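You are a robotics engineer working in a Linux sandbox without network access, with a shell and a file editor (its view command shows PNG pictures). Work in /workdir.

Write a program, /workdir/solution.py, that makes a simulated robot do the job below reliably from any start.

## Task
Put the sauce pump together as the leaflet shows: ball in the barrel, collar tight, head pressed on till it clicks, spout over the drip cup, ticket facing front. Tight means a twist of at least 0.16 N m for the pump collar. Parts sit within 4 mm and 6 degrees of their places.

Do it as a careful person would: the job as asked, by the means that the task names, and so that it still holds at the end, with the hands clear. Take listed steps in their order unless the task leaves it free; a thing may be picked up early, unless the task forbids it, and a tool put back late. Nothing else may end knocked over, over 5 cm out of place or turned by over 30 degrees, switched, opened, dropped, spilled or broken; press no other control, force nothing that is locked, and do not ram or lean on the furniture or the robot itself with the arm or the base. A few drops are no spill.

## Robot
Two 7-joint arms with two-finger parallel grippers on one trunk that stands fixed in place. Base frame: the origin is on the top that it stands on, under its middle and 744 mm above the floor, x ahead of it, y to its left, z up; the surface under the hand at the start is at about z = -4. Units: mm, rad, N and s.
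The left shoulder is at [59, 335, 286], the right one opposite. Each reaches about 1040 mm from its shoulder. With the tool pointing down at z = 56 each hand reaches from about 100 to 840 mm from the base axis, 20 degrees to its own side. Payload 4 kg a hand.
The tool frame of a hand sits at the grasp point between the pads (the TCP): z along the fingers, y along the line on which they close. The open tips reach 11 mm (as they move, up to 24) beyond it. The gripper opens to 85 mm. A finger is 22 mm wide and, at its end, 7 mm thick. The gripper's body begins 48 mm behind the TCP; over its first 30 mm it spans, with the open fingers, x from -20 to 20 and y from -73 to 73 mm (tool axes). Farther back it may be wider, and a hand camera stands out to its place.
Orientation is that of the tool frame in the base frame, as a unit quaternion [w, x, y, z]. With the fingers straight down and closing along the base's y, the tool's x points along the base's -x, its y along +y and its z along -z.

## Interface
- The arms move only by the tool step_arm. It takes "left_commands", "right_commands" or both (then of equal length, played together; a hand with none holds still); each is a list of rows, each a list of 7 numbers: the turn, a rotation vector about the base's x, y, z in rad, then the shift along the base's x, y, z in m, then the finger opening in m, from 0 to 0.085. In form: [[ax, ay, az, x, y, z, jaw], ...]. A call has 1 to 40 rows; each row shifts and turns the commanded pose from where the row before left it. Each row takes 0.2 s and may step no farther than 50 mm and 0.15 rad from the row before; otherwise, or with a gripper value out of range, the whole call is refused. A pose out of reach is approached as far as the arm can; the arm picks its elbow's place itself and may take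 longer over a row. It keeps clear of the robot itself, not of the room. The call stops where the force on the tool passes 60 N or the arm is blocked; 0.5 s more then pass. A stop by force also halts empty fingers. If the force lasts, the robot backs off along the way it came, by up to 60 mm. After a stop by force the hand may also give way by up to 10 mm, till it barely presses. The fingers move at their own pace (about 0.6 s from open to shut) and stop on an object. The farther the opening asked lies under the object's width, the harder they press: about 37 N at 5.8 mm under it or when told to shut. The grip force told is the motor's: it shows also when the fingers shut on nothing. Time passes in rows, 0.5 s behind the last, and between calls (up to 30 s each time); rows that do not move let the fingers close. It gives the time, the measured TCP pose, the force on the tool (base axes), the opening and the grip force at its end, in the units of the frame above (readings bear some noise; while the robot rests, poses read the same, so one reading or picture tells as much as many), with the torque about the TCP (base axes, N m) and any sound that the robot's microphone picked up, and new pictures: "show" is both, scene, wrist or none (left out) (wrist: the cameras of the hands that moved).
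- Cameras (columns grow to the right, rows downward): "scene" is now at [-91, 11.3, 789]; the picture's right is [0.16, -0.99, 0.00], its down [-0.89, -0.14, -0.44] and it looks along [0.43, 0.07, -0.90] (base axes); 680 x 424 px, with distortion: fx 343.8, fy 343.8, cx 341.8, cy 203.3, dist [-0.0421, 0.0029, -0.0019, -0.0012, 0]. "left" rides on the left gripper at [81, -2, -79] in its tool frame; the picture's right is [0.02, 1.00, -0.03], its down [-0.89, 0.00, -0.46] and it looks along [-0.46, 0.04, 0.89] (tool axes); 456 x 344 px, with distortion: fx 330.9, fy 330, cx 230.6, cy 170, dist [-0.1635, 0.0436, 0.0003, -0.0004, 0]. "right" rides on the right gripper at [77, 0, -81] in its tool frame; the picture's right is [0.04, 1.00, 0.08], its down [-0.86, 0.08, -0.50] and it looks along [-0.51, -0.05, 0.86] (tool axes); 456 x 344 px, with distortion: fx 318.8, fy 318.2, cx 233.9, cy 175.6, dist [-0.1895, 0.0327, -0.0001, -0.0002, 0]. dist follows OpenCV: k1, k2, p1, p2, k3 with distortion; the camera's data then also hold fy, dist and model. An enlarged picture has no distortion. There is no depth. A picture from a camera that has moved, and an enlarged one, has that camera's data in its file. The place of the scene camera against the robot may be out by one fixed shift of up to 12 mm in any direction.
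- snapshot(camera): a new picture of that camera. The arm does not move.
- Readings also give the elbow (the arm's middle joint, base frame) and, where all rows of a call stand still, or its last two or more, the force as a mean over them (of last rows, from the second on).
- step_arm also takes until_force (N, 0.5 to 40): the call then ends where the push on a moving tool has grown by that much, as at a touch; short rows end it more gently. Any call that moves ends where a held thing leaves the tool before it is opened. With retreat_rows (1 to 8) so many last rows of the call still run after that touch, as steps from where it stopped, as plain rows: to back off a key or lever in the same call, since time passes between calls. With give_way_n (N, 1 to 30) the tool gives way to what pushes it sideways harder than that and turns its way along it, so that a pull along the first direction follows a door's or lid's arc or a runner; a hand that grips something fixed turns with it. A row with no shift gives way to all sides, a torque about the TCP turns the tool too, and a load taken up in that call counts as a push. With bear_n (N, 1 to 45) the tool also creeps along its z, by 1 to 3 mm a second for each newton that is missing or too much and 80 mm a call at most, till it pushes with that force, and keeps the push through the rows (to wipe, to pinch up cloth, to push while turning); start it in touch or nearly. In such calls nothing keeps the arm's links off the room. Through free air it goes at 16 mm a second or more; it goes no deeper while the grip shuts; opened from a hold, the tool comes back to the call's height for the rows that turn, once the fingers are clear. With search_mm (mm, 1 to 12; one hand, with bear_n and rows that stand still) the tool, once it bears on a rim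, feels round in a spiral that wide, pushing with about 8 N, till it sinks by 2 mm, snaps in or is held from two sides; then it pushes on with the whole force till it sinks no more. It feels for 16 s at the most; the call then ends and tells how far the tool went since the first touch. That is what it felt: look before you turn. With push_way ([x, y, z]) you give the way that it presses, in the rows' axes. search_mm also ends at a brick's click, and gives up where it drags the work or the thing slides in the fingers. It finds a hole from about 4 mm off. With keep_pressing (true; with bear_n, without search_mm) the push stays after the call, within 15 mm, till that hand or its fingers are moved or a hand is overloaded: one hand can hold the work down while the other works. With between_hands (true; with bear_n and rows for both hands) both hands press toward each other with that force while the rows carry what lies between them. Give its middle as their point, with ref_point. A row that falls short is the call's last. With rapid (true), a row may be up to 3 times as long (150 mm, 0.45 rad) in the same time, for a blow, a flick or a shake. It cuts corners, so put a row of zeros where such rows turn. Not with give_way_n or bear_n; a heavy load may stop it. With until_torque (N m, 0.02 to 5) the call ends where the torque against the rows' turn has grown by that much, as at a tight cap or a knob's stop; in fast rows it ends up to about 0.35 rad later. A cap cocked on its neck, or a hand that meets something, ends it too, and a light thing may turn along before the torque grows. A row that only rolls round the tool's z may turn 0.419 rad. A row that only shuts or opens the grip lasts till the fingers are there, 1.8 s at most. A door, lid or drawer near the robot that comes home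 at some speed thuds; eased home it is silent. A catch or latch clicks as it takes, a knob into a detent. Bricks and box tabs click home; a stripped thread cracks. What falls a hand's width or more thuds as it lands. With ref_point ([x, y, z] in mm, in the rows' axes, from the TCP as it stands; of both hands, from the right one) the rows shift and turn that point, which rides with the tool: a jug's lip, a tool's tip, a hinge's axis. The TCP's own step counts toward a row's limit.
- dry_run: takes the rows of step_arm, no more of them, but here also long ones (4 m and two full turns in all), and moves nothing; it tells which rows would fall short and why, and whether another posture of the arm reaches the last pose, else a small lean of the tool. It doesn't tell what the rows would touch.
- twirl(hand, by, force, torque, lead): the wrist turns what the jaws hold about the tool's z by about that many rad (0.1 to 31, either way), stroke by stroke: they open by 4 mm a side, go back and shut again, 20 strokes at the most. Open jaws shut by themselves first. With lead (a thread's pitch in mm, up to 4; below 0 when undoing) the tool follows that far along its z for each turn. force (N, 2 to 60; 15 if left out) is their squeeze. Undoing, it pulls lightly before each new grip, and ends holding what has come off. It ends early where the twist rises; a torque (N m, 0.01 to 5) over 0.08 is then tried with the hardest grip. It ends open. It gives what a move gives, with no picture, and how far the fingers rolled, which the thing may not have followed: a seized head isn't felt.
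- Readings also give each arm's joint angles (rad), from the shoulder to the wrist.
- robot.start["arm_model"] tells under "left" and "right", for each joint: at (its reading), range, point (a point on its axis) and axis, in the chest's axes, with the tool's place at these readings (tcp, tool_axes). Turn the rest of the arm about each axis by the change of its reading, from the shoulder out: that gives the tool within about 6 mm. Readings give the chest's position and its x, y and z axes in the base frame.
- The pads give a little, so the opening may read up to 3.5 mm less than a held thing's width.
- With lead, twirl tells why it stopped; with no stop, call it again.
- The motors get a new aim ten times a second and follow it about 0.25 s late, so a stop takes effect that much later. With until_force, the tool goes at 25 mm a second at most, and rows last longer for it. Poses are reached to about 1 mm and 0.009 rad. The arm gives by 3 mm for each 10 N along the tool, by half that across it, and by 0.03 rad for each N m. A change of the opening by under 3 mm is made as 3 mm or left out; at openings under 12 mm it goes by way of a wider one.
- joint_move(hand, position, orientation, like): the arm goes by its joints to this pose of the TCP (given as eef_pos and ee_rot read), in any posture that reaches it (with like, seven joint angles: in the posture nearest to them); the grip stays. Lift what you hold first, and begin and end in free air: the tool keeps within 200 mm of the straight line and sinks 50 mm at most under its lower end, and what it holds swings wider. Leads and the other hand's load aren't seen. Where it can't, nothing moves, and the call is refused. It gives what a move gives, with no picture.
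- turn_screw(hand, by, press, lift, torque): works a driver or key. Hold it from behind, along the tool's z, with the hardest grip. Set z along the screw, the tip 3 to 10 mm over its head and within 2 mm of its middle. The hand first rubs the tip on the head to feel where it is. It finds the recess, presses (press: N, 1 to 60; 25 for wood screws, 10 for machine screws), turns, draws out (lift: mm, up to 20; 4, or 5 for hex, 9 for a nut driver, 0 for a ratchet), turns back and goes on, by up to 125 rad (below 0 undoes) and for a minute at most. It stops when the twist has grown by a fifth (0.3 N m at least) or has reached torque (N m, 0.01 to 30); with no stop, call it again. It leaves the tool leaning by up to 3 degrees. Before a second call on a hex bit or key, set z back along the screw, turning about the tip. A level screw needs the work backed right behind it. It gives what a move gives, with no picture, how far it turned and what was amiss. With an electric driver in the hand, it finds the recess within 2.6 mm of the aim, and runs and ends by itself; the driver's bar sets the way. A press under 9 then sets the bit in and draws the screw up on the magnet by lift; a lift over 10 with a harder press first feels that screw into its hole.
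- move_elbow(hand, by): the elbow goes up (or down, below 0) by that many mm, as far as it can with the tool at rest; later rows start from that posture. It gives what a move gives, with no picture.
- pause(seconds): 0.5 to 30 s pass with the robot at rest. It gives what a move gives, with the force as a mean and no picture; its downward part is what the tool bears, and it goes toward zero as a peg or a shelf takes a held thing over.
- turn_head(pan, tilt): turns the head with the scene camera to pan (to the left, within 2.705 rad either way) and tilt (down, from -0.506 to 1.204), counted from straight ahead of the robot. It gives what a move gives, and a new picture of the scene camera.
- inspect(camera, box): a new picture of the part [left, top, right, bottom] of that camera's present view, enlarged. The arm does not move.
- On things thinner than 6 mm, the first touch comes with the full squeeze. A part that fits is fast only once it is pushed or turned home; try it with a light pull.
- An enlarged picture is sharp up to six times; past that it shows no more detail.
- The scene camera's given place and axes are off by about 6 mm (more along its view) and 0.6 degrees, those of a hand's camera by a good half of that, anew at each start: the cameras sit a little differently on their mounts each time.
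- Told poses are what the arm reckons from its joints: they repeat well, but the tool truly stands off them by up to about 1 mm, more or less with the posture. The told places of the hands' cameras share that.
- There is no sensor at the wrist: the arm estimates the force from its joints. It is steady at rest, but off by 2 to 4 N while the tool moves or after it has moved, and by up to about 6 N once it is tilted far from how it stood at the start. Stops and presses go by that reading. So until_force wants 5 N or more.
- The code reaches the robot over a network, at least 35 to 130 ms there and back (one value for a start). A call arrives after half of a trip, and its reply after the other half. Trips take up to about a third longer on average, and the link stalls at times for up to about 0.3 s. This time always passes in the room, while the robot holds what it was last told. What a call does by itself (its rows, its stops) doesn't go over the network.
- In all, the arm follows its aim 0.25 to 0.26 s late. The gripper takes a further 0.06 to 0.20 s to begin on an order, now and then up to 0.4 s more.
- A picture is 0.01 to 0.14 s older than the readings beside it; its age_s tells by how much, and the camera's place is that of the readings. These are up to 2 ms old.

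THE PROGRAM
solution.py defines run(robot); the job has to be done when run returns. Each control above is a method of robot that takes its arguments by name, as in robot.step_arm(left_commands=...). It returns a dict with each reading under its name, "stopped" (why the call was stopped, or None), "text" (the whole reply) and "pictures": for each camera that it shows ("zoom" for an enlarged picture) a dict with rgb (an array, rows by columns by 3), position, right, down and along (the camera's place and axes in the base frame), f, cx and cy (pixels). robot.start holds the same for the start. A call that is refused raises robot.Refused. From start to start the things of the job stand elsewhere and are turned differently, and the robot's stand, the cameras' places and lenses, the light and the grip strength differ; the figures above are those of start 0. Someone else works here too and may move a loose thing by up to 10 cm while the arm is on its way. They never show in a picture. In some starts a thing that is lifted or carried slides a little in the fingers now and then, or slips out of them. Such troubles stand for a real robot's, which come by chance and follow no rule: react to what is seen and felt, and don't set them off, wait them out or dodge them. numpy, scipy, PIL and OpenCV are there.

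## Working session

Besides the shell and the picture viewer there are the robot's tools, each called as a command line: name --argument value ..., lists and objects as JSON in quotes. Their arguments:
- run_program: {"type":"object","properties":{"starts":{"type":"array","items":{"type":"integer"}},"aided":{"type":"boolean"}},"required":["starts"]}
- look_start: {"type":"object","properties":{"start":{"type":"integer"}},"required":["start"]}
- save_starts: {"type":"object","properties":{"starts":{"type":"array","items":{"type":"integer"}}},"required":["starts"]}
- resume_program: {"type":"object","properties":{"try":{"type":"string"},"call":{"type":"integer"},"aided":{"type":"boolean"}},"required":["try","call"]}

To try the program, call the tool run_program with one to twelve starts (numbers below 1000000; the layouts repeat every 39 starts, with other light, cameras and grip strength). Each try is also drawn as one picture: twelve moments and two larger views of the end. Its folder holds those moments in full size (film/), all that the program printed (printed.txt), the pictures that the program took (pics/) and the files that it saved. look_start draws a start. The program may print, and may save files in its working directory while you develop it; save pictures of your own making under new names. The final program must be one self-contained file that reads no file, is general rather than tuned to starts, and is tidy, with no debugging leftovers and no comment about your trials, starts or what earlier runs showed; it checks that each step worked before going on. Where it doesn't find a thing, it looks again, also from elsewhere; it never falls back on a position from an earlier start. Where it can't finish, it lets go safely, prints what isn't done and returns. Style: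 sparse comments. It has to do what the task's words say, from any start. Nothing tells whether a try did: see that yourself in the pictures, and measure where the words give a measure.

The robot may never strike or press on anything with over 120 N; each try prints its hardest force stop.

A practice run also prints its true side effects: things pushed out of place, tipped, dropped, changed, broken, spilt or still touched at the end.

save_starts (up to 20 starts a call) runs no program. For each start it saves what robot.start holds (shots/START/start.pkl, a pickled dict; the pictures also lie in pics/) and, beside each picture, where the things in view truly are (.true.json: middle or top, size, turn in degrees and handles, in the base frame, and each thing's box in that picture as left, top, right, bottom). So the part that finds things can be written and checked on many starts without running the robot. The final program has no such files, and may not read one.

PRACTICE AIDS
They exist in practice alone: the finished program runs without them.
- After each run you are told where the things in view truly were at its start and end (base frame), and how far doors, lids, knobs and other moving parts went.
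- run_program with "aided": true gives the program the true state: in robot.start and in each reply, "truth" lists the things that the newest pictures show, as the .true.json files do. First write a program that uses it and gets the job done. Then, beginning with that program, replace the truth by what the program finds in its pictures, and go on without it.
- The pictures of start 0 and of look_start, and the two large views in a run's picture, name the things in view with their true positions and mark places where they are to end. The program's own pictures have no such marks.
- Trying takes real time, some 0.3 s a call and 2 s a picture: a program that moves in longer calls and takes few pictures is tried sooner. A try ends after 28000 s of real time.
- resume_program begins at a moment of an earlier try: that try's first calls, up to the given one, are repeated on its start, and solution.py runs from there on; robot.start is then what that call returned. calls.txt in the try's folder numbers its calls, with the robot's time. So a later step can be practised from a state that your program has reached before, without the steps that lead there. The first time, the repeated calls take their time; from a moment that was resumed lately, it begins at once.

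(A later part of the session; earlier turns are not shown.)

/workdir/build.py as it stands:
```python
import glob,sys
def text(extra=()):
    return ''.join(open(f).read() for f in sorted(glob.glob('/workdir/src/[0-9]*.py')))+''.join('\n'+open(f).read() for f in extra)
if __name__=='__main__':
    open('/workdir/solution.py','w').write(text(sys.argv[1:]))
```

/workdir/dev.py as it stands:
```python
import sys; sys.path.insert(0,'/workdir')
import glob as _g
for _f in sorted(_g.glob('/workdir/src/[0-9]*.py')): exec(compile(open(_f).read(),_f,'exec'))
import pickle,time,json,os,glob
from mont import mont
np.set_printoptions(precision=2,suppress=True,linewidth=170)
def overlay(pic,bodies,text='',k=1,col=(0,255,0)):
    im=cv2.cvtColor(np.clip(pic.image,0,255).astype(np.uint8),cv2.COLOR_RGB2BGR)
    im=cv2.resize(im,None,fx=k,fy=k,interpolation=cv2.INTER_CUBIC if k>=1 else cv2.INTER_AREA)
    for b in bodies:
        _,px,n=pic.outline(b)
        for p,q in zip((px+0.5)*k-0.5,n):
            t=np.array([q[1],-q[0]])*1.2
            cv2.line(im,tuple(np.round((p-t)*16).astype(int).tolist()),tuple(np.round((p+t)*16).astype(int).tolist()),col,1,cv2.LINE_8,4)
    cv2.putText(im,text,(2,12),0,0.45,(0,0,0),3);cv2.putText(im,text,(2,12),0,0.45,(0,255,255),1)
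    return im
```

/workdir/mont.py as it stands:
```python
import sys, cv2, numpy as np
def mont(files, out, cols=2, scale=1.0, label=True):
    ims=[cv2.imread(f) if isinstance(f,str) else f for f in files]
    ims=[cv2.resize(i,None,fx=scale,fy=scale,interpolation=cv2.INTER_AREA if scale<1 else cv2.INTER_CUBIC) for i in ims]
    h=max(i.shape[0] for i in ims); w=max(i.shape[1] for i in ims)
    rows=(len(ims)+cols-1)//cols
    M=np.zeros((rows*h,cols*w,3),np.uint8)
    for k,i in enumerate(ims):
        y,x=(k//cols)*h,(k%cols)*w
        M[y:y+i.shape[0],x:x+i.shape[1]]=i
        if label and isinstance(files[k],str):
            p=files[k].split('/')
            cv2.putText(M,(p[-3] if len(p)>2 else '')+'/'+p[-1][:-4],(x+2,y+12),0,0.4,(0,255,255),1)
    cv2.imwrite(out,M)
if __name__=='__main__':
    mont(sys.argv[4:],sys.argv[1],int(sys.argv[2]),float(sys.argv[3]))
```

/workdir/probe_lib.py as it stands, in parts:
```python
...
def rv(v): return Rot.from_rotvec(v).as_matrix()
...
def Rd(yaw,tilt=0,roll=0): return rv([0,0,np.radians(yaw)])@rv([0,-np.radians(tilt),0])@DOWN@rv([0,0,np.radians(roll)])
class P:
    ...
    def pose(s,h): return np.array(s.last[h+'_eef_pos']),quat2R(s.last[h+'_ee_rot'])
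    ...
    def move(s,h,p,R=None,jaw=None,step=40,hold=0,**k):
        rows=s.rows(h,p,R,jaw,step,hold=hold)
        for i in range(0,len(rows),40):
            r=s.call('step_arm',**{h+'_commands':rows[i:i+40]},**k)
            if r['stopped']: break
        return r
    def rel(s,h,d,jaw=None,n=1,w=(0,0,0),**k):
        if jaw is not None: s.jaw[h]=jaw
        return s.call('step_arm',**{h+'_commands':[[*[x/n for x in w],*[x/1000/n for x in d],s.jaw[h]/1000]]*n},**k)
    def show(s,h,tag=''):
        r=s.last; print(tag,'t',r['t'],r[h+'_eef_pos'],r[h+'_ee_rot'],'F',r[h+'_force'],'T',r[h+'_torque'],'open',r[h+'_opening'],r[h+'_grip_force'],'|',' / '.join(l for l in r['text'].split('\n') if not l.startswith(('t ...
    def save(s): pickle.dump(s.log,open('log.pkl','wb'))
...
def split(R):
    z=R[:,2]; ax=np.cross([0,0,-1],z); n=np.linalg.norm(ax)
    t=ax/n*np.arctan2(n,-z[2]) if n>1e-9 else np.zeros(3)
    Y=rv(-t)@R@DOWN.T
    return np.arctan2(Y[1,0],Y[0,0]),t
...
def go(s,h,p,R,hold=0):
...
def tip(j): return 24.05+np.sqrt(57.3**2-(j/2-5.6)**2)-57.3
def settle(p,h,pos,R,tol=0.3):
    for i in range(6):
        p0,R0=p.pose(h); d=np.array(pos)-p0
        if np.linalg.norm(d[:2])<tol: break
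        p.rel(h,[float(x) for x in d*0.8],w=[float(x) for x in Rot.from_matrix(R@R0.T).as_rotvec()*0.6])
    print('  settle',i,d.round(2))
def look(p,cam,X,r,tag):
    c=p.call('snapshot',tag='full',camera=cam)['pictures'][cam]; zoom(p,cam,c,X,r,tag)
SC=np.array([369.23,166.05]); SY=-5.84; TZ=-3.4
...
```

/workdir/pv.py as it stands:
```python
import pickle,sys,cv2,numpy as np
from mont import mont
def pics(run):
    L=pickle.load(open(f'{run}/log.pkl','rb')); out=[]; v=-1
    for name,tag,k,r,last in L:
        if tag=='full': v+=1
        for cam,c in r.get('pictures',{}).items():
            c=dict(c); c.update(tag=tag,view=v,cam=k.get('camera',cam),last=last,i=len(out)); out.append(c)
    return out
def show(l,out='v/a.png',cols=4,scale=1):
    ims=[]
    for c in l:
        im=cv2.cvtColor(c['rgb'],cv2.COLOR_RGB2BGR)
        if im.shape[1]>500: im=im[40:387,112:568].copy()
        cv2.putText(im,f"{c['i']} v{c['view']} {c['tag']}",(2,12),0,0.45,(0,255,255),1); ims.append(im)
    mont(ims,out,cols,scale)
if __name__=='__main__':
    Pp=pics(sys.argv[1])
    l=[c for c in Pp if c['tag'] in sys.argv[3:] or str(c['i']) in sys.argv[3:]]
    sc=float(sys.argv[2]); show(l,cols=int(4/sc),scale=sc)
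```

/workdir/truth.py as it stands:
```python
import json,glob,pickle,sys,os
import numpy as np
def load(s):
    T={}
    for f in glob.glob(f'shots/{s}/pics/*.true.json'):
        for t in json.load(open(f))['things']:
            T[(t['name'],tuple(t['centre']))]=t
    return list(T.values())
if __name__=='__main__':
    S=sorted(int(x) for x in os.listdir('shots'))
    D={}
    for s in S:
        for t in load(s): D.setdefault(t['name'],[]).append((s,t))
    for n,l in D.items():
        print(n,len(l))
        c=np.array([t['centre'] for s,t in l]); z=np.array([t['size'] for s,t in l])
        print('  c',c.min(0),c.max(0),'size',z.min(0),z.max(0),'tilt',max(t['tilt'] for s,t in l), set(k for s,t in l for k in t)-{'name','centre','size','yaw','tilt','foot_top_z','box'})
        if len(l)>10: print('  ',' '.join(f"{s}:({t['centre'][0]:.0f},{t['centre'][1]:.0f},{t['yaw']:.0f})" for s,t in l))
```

View /workdir/v/a.png

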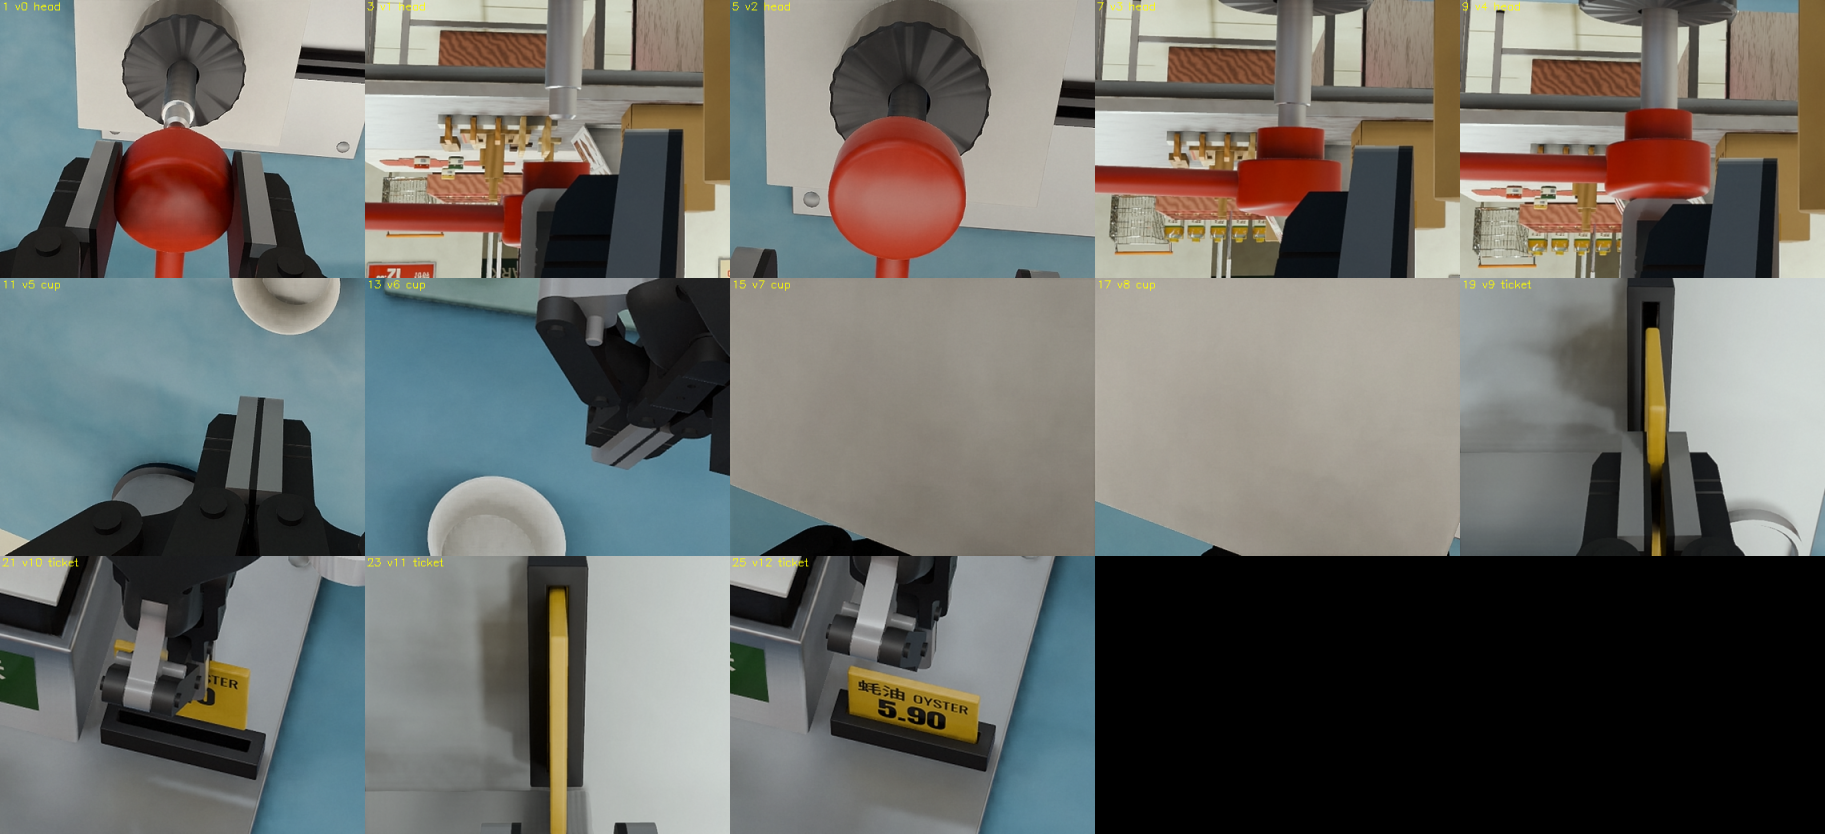

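```bash
cd /workdir
cat probe_lib.py > solution.py; cat >> solution.py <<'EOF'
def run(robot):
    p=P(robot)
    try:
        h='right'
        p.rel(h,[0,0,0],jaw=0,n=4)
        y0=split(p.pose(h)[1])[0]
        def rep(t): print(t,'%.3f'%(split(p.pose(h)[1])[0]-y0),p.last[h+'_torque'][2],p.last[h+'_force'][2],p.last.get('heard',''),end=' | ')
        for i in range(12): p.rel(h,[0,0,0],w=[0,0,0.02]); rep('u')
        print()
        for i in range(45): p.rel(h,[0,0,0],w=[0,0,-0.02]); rep('t')
        print()
        for i in range(10): p.rel(h,[0,0,0],w=[0,0,-0.1]); rep('T')
        print()
        for i in range(25): p.rel(h,[0,0,0],w=[0,0,0.03]); rep('u')
    finally: p.save()
EOF
```

```text
(no output)
```

resume_program --try "010_start0" --call 254

```text
start 0: the program ran to its end; ended at 383 s after 93 calls; force stops 0; side effects: pump collar is still touched; pump collar was turned back after it was tightened; picture: runs/012_start0/film.png
truly, at the start (base frame, mm): square sauce pot middle [421.0, 352.0, 45.0], turned -25.0 degrees; sauce pot lid middle [225.0, 323.0, 10.0], turned -176.0 degrees; pump barrel middle [436.0, -41.0, 64.0], turned -121.0 degrees; valve ball middle [370.0, -92.0, 8.0], turned 73.0 degrees; pump spring middle [150.0, 214.0, 13.0], turned -60.0 degrees; pump plunger middle [396.0, -234.0, 29.0], turned -157.0 degrees; drip cup middle [205.0, -68.0, 8.0], turned -104.0 degrees; oyster sauce ticket middle [314.0, 524.0, 23.0], turned 71.0 degrees; pump collar middle [106.0, 84.0, 11.0], turned -159.0 degrees; pump head middle [284.0, -221.0, 9.0], turned -71.0 degrees; tasting cups carton middle [714.0, 575.0, 92.0], turned -100.0 degrees; ticket rest middle [314.0, 524.0, 3.0], turned -109.0 degrees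; draining board middle [376.0, -82.0, 17.0], turned -90.0 degrees; leaflet middle [600.0, 99.0, 132.0], turned -100.0 degrees; child shirts carton middle [613.0, 958.0, 91.0], turned -97.0 degrees
truly, at the end (base frame, mm): square sauce pot middle [369.0, 166.0, 51.0], turned -4.0 degrees; sauce pot lid middle [368.0, 165.0, 109.0], turned 177.0 degrees; pump plunger middle [369.0, 165.0, 152.0], turned -109.0 degrees; drip cup middle [205.0, -68.0, 8.0], turned -104.0 degrees; oyster sauce ticket middle [314.0, 524.0, 23.0], turned 71.0 degrees; pump collar middle [368.0, 165.0, 127.0], turned -142.0 degrees; pump head middle [284.0, -221.0, 9.0], turned -71.0 degrees; leaflet middle [600.0, 99.0, 132.0], turned -100.0 degrees; ticket rest middle [314.0, 524.0, 3.0], turned -109.0 degrees; draining board middle [376.0, -82.0, 17.0], turned -90.0 degrees; tasting cups carton middle [714.0, 575.0, 92.0], turned -100.0 degrees
u 0.016 -0.12 -0.6  | u 0.037 -0.1 -0.7  | u 0.058 -0.11 -1.1  | u 0.079 -0.1 -1.1  | u 0.091 -0.24 -1.6  | u 0.109 -0.36 -1.8  | u 0.133 -0.27 -2.2  | u 0.152 -0.25 -2.4  | u 0.169 -0.3 -2.5  | u 0.193 -0.32 -2.0  | u 0.210 -0.35 -2.6  | u 0.239 -0.12 -1.9  | 
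t 0.225 -0.01 -1.6  | t 0.200 -0.08 -0.7  | t 0.180 -0.05 -1.3  | t 0.164 0.01 -1.5  | t 0.143 0.02 -1.1  | t 0.126 0.03 0.4  | t 0.104 0.06 0.4  | t 0.083 0.12 0.6  | t 0.072 0.28 0.9  | t 0.048 0.27 0.9  | t 0.031 0.27 0.7  | t 0.007 0.23 0.2  | t -0.012 0.31 0.1  | t -0.030 0.26 0.5  | t -0.052 0.28 0.4  | t -0.062 0.53 0.2  | t -0.077 0.59 -0.2  | t -0.102 0.62 -0.3  | t -0.122 0.54 -0.4  | t -0.141 0.49 -0.6  | t -0.168 0.5 0.0  | t -0.183 0.49 -0.9  | t -0.214 0.27 -0.2  | t -0.231 0.26 -1.0  | t -0.251 0.28 -1.3  | t -0.268 0.32 -0.7  | t -0.278 0.89 -1.2  | t -0.291 1.02 -1.1  | t -0.302 1.12 -1.3  | t -0.319 1.24 -0.9  | t -0.351 0.97 -1.0  | t -0.370 1.04 -0.9  | t -0.391 0.89 -0.9  | t -0.416 0.9 -1.7  | t -0.431 0.97 -1.8  | t -0.456 0.91 -1.0  | t -0.472 0.88 -1.8  | t -0.499 0.9 -1.8  | t -0.516 0.74 -2.1  | t -0.536 0.76 -1.2  | t -0.555 0.7 -0.7  | t -0.577 0.73 -0.4  | t -0.602 0.62 0.0  | t -0.616 0.66 -0.2  | t -0.647 0.54 -0.3  | 
T -0.750 0.19 -0.2  | T -0.831 1.01 -0.6  | T -0.931 0.91 0.0  | T 5.246 0.75 -1.0  | T 5.140 0.55 -1.8  | T 5.034 0.28 -0.6  | T 4.945 0.71 0.0  | T 4.855 1.04 -1.2  | T 4.748 0.81 -2.5  | T 4.642 0.63 -0.5  | 
u 4.651 -0.04 0.1  | u 4.680 0.13 0.0  | u 4.711 -0.13 -0.1  | u 4.738 -0.06 -0.7  | u 4.767 -0.11 -0.5  | u 4.796 -0.29 -0.2  | u 4.820 -0.32 -0.1  | u 4.853 -0.39 -0.1  | u 4.878 -0.32 -0.3  | u 4.910 -0.36 -1.0  | u 4.953 -0.03 -0.6  | u 4.975 -0.19 -0.1  | u 4.999 -0.28 -0.4  | u 5.030 -0.27 -0.6  | u 5.064 -0.26 -1.1  | u 5.098 -0.3 -0.2  | u 5.126 -0.22 0.0  | u 5.154 -0.15 0.4  | u 5.186 -0.1 0.2  | u 5.222 -0.1 1.1  | u 5.250 -0.16 1.1  | u -1.005 -0.15 0.8  | u -0.973 -0.17 0.1  | u -0.945 -0.21 -0.3  | u -0.911 -0.18 0.2  |
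```

```bash
cd /workdir
cat probe_lib.py > solution.py; cat >> solution.py <<'EOF'
def run(robot):
    p=P(robot)
    try:
        L,h='left','right'
        lv=lambda a:np.array([np.cos(np.radians(a)),np.sin(np.radians(a))])
        T=SC-47.54*lv(SY)-97.96*lv(SY+90); R=Rd(SY+90)
        p.move(L,[*T,55],R); p.rel(L,[0,0,0],jaw=0,n=3)
        for f in (5,12,20): p.rel(L,[0,0,0],n=8,bear_n=f); p.show(L,'ticket %d'%f)
        p.rel(L,[0,0,0],jaw=16,n=3); p.move(L,[*T,300],R); go(p,L,[400,560,330],Rd(-150))
        cup=np.array([204.2,-67.9])
        go(p,h,[330,-100,300],Rd(-150))
        R=Rd(-150); p.jaw[h]=66; go(p,h,[*cup,100],R); p.move(h,[*cup,TZ+8+tip(50)],R,step=15); settle(p,h,[*cup,TZ+8+tip(50)],R)
        for j in (54,50.5,47,0): p.rel(h,[0,0,0],jaw=j,n=3); p.show(h,'outer %s'%j)
        p.rel(h,[0,0,40],n=3); look(p,h,[*cup,50],35,'cup');p.rel(h,[0,0,-40],n=5); p.rel(h,[0,0,0],jaw=66,n=3); p.rel(h,[0,0,100],n=3)
        a=-90
        R=rv([0,0,np.radians(a)])@rv([0,np.radians(14),0])@Rd(90); p.jaw[h]=20
        G=np.r_[cup+22.2*lv(a),TZ+17]-R[:,2]*19
        go(p,h,[380,-330,330],Rd(180)); h=L; p.jaw[h]=20
        go(p,h,[300,0,330],Rd(90))
        go(p,h,G+[0,0,200],R); p.move(h,G-R[:,2]*30,R); p.move(h,G,R,step=10); p.rel(h,[0,0,0],jaw=0,n=3); p.show(h,'cup gripped %s'%G)
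        p.move(h,G+[0,0,80],R,step=20); look(p,h,[*cup,90],35,'cup'); look(p,'scene',[*cup,90],35,'cup'); p.show(h,'lifted')
        p.move(h,G+[0,0,-3],R,step=10,until_force=6); p.rel(h,[0,0,0],jaw=20,n=3);p.move(h,G-R[:,2]*60,R); look(p,h,[*cup,10],35,'cup')
    finally: p.save()
EOF
```

```text
(no output)
```

resume_program --try "011_start0" --call 356

```text
start 0: the program ran to its end; ended at 478 s after 44 calls; force stops 0; side effects: none; picture: runs/013_start0/film.png
truly, at the start (base frame, mm): square sauce pot middle [421.0, 352.0, 45.0], turned -25.0 degrees; sauce pot lid middle [225.0, 323.0, 10.0], turned -176.0 degrees; pump barrel middle [436.0, -41.0, 64.0], turned -121.0 degrees; valve ball middle [370.0, -92.0, 8.0], turned 73.0 degrees; pump spring middle [150.0, 214.0, 13.0], turned -60.0 degrees; pump plunger middle [396.0, -234.0, 29.0], turned -157.0 degrees; drip cup middle [205.0, -68.0, 8.0], turned -104.0 degrees; oyster sauce ticket middle [314.0, 524.0, 23.0], turned 71.0 degrees; pump collar middle [106.0, 84.0, 11.0], turned -159.0 degrees; pump head middle [284.0, -221.0, 9.0], turned -71.0 degrees; tasting cups carton middle [714.0, 575.0, 92.0], turned -100.0 degrees; ticket rest middle [314.0, 524.0, 3.0], turned -109.0 degrees; draining board middle [376.0, -82.0, 17.0], turned -90.0 degrees; leaflet middle [600.0, 99.0, 132.0], turned -100.0 degrees; child shirts carton middle [613.0, 958.0, 91.0], turned -97.0 degrees
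truly, at the end (base frame, mm): square sauce pot middle [369.0, 166.0, 51.0], turned -8.0 degrees; sauce pot lid middle [369.0, 167.0, 109.0], turned 173.0 degrees; pump plunger middle [370.0, 167.0, 152.0], turned -111.0 degrees; drip cup middle [204.0, -69.0, 8.0], turned -104.0 degrees; oyster sauce ticket middle [313.0, 73.0, 25.0], turned -96.0 degrees; pump collar middle [369.0, 167.0, 127.0], turned 180.0 degrees; pump head middle [329.0, 170.0, 189.0], turned -95.0 degrees; draining board middle [376.0, -82.0, 17.0], turned -90.0 degrees; tasting cups carton middle [573.0, -340.0, 92.0], turned -62.0 degrees; leaflet middle [600.0, 99.0, 132.0], turned -100.0 degrees
ticket 5 t 424.0 [312.1, 73.8, 55.1] [-0.001, -0.668, 0.744, 0.004] F [-0.3, 1.4, 4.6] T [-0.15, -0.18, 0.05] open 3.6 32.4 | 
ticket 12 t 426.2 [312.8, 73.5, 55.3] [0.0, -0.669, 0.744, 0.003] F [-0.6, 4.8, 15.9] T [-0.3, -0.11, 0.21] open 3.6 32.3 | 
ticket 20 t 428.3 [313.1, 73.3, 55.1] [0.0, -0.669, 0.743, -0.001] F [-1.0, 1.5, 19.2] T [-0.08, -0.06, -0.04] open 3.6 32.9 | 
  settle 1 [-0.1   0.2  -0.03]
outer 54 t 443.8 [204.3, -68.0, 25.3] [0.001, 0.966, 0.258, -0.001] F [-1.0, -1.3, -1.3] T [0.25, -0.06, -0.07] open 54.3 0.0 | 
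outer 50.5 t 445.0 [204.3, -68.0, 25.3] [0.001, 0.966, 0.258, -0.001] F [-1.2, -1.3, -1.4] T [0.25, -0.09, -0.08] open 50.4 0.0 | 
outer 47 t 446.1 [204.3, -68.0, 25.5] [0.001, 0.966, 0.258, -0.001] F [-1.1, -1.2, -1.2] T [0.22, -0.08, -0.07] open 50.0 17.8 | 
outer 0 t 447.4 [204.3, -68.0, 25.5] [0.001, 0.966, 0.258, -0.001] F [-0.9, -1.3, -1.2] T [0.23, -0.04, -0.08] open 50.0 35.5 | 
cup gripped [204.2        -94.69651602  32.0356188 ] t 469.9 [203.9, -94.6, 32.2] [0.003, 0.002, 0.993, 0.122] F [-1.1, -0.3, 3.0] T [0.23, -0.13, -0.07] open 5.5 35.0 | 
lifted t 471.2 [204.2, -94.4, 111.2] [0.0, 0.003, 0.992, 0.123] F [-0.5, 0.1, -0.4] T [0.16, -0.24, 0.08] open 5.5 35.2 |
```

```bash
cd /workdir; D=$(ls -d runs/* | tail -1); echo $D;  python3 pv.py $D 0.8 cup
```

```text
runs/013_start0
```

View /workdir/v/a.png

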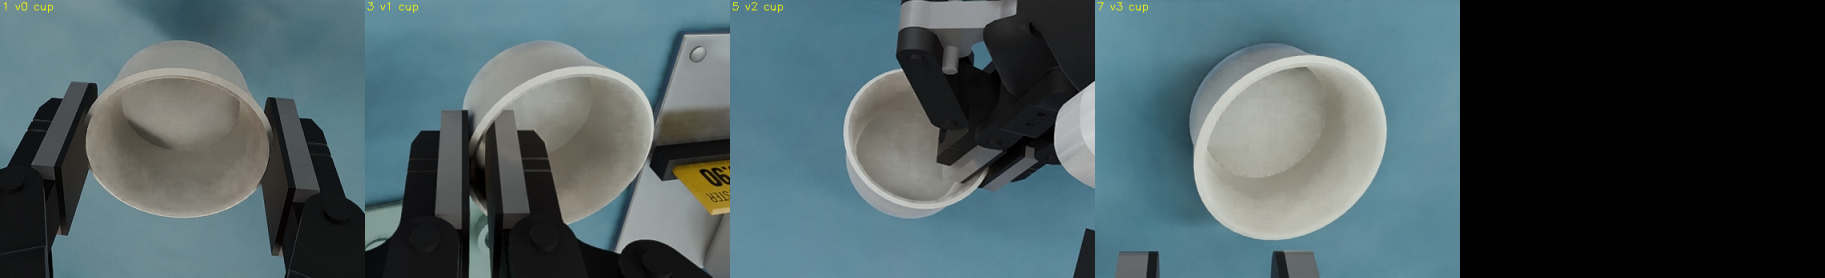

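```bash
cd /workdir && ls
```

```text
ba.py
ba0.pkl
ba2.py
build.py
dev.py
mont.py
pics
probe_lib.py
pv.py
runs
shots
solution.py
src
start0
t1.py
t2.py
t3.py
truth.py
v
```

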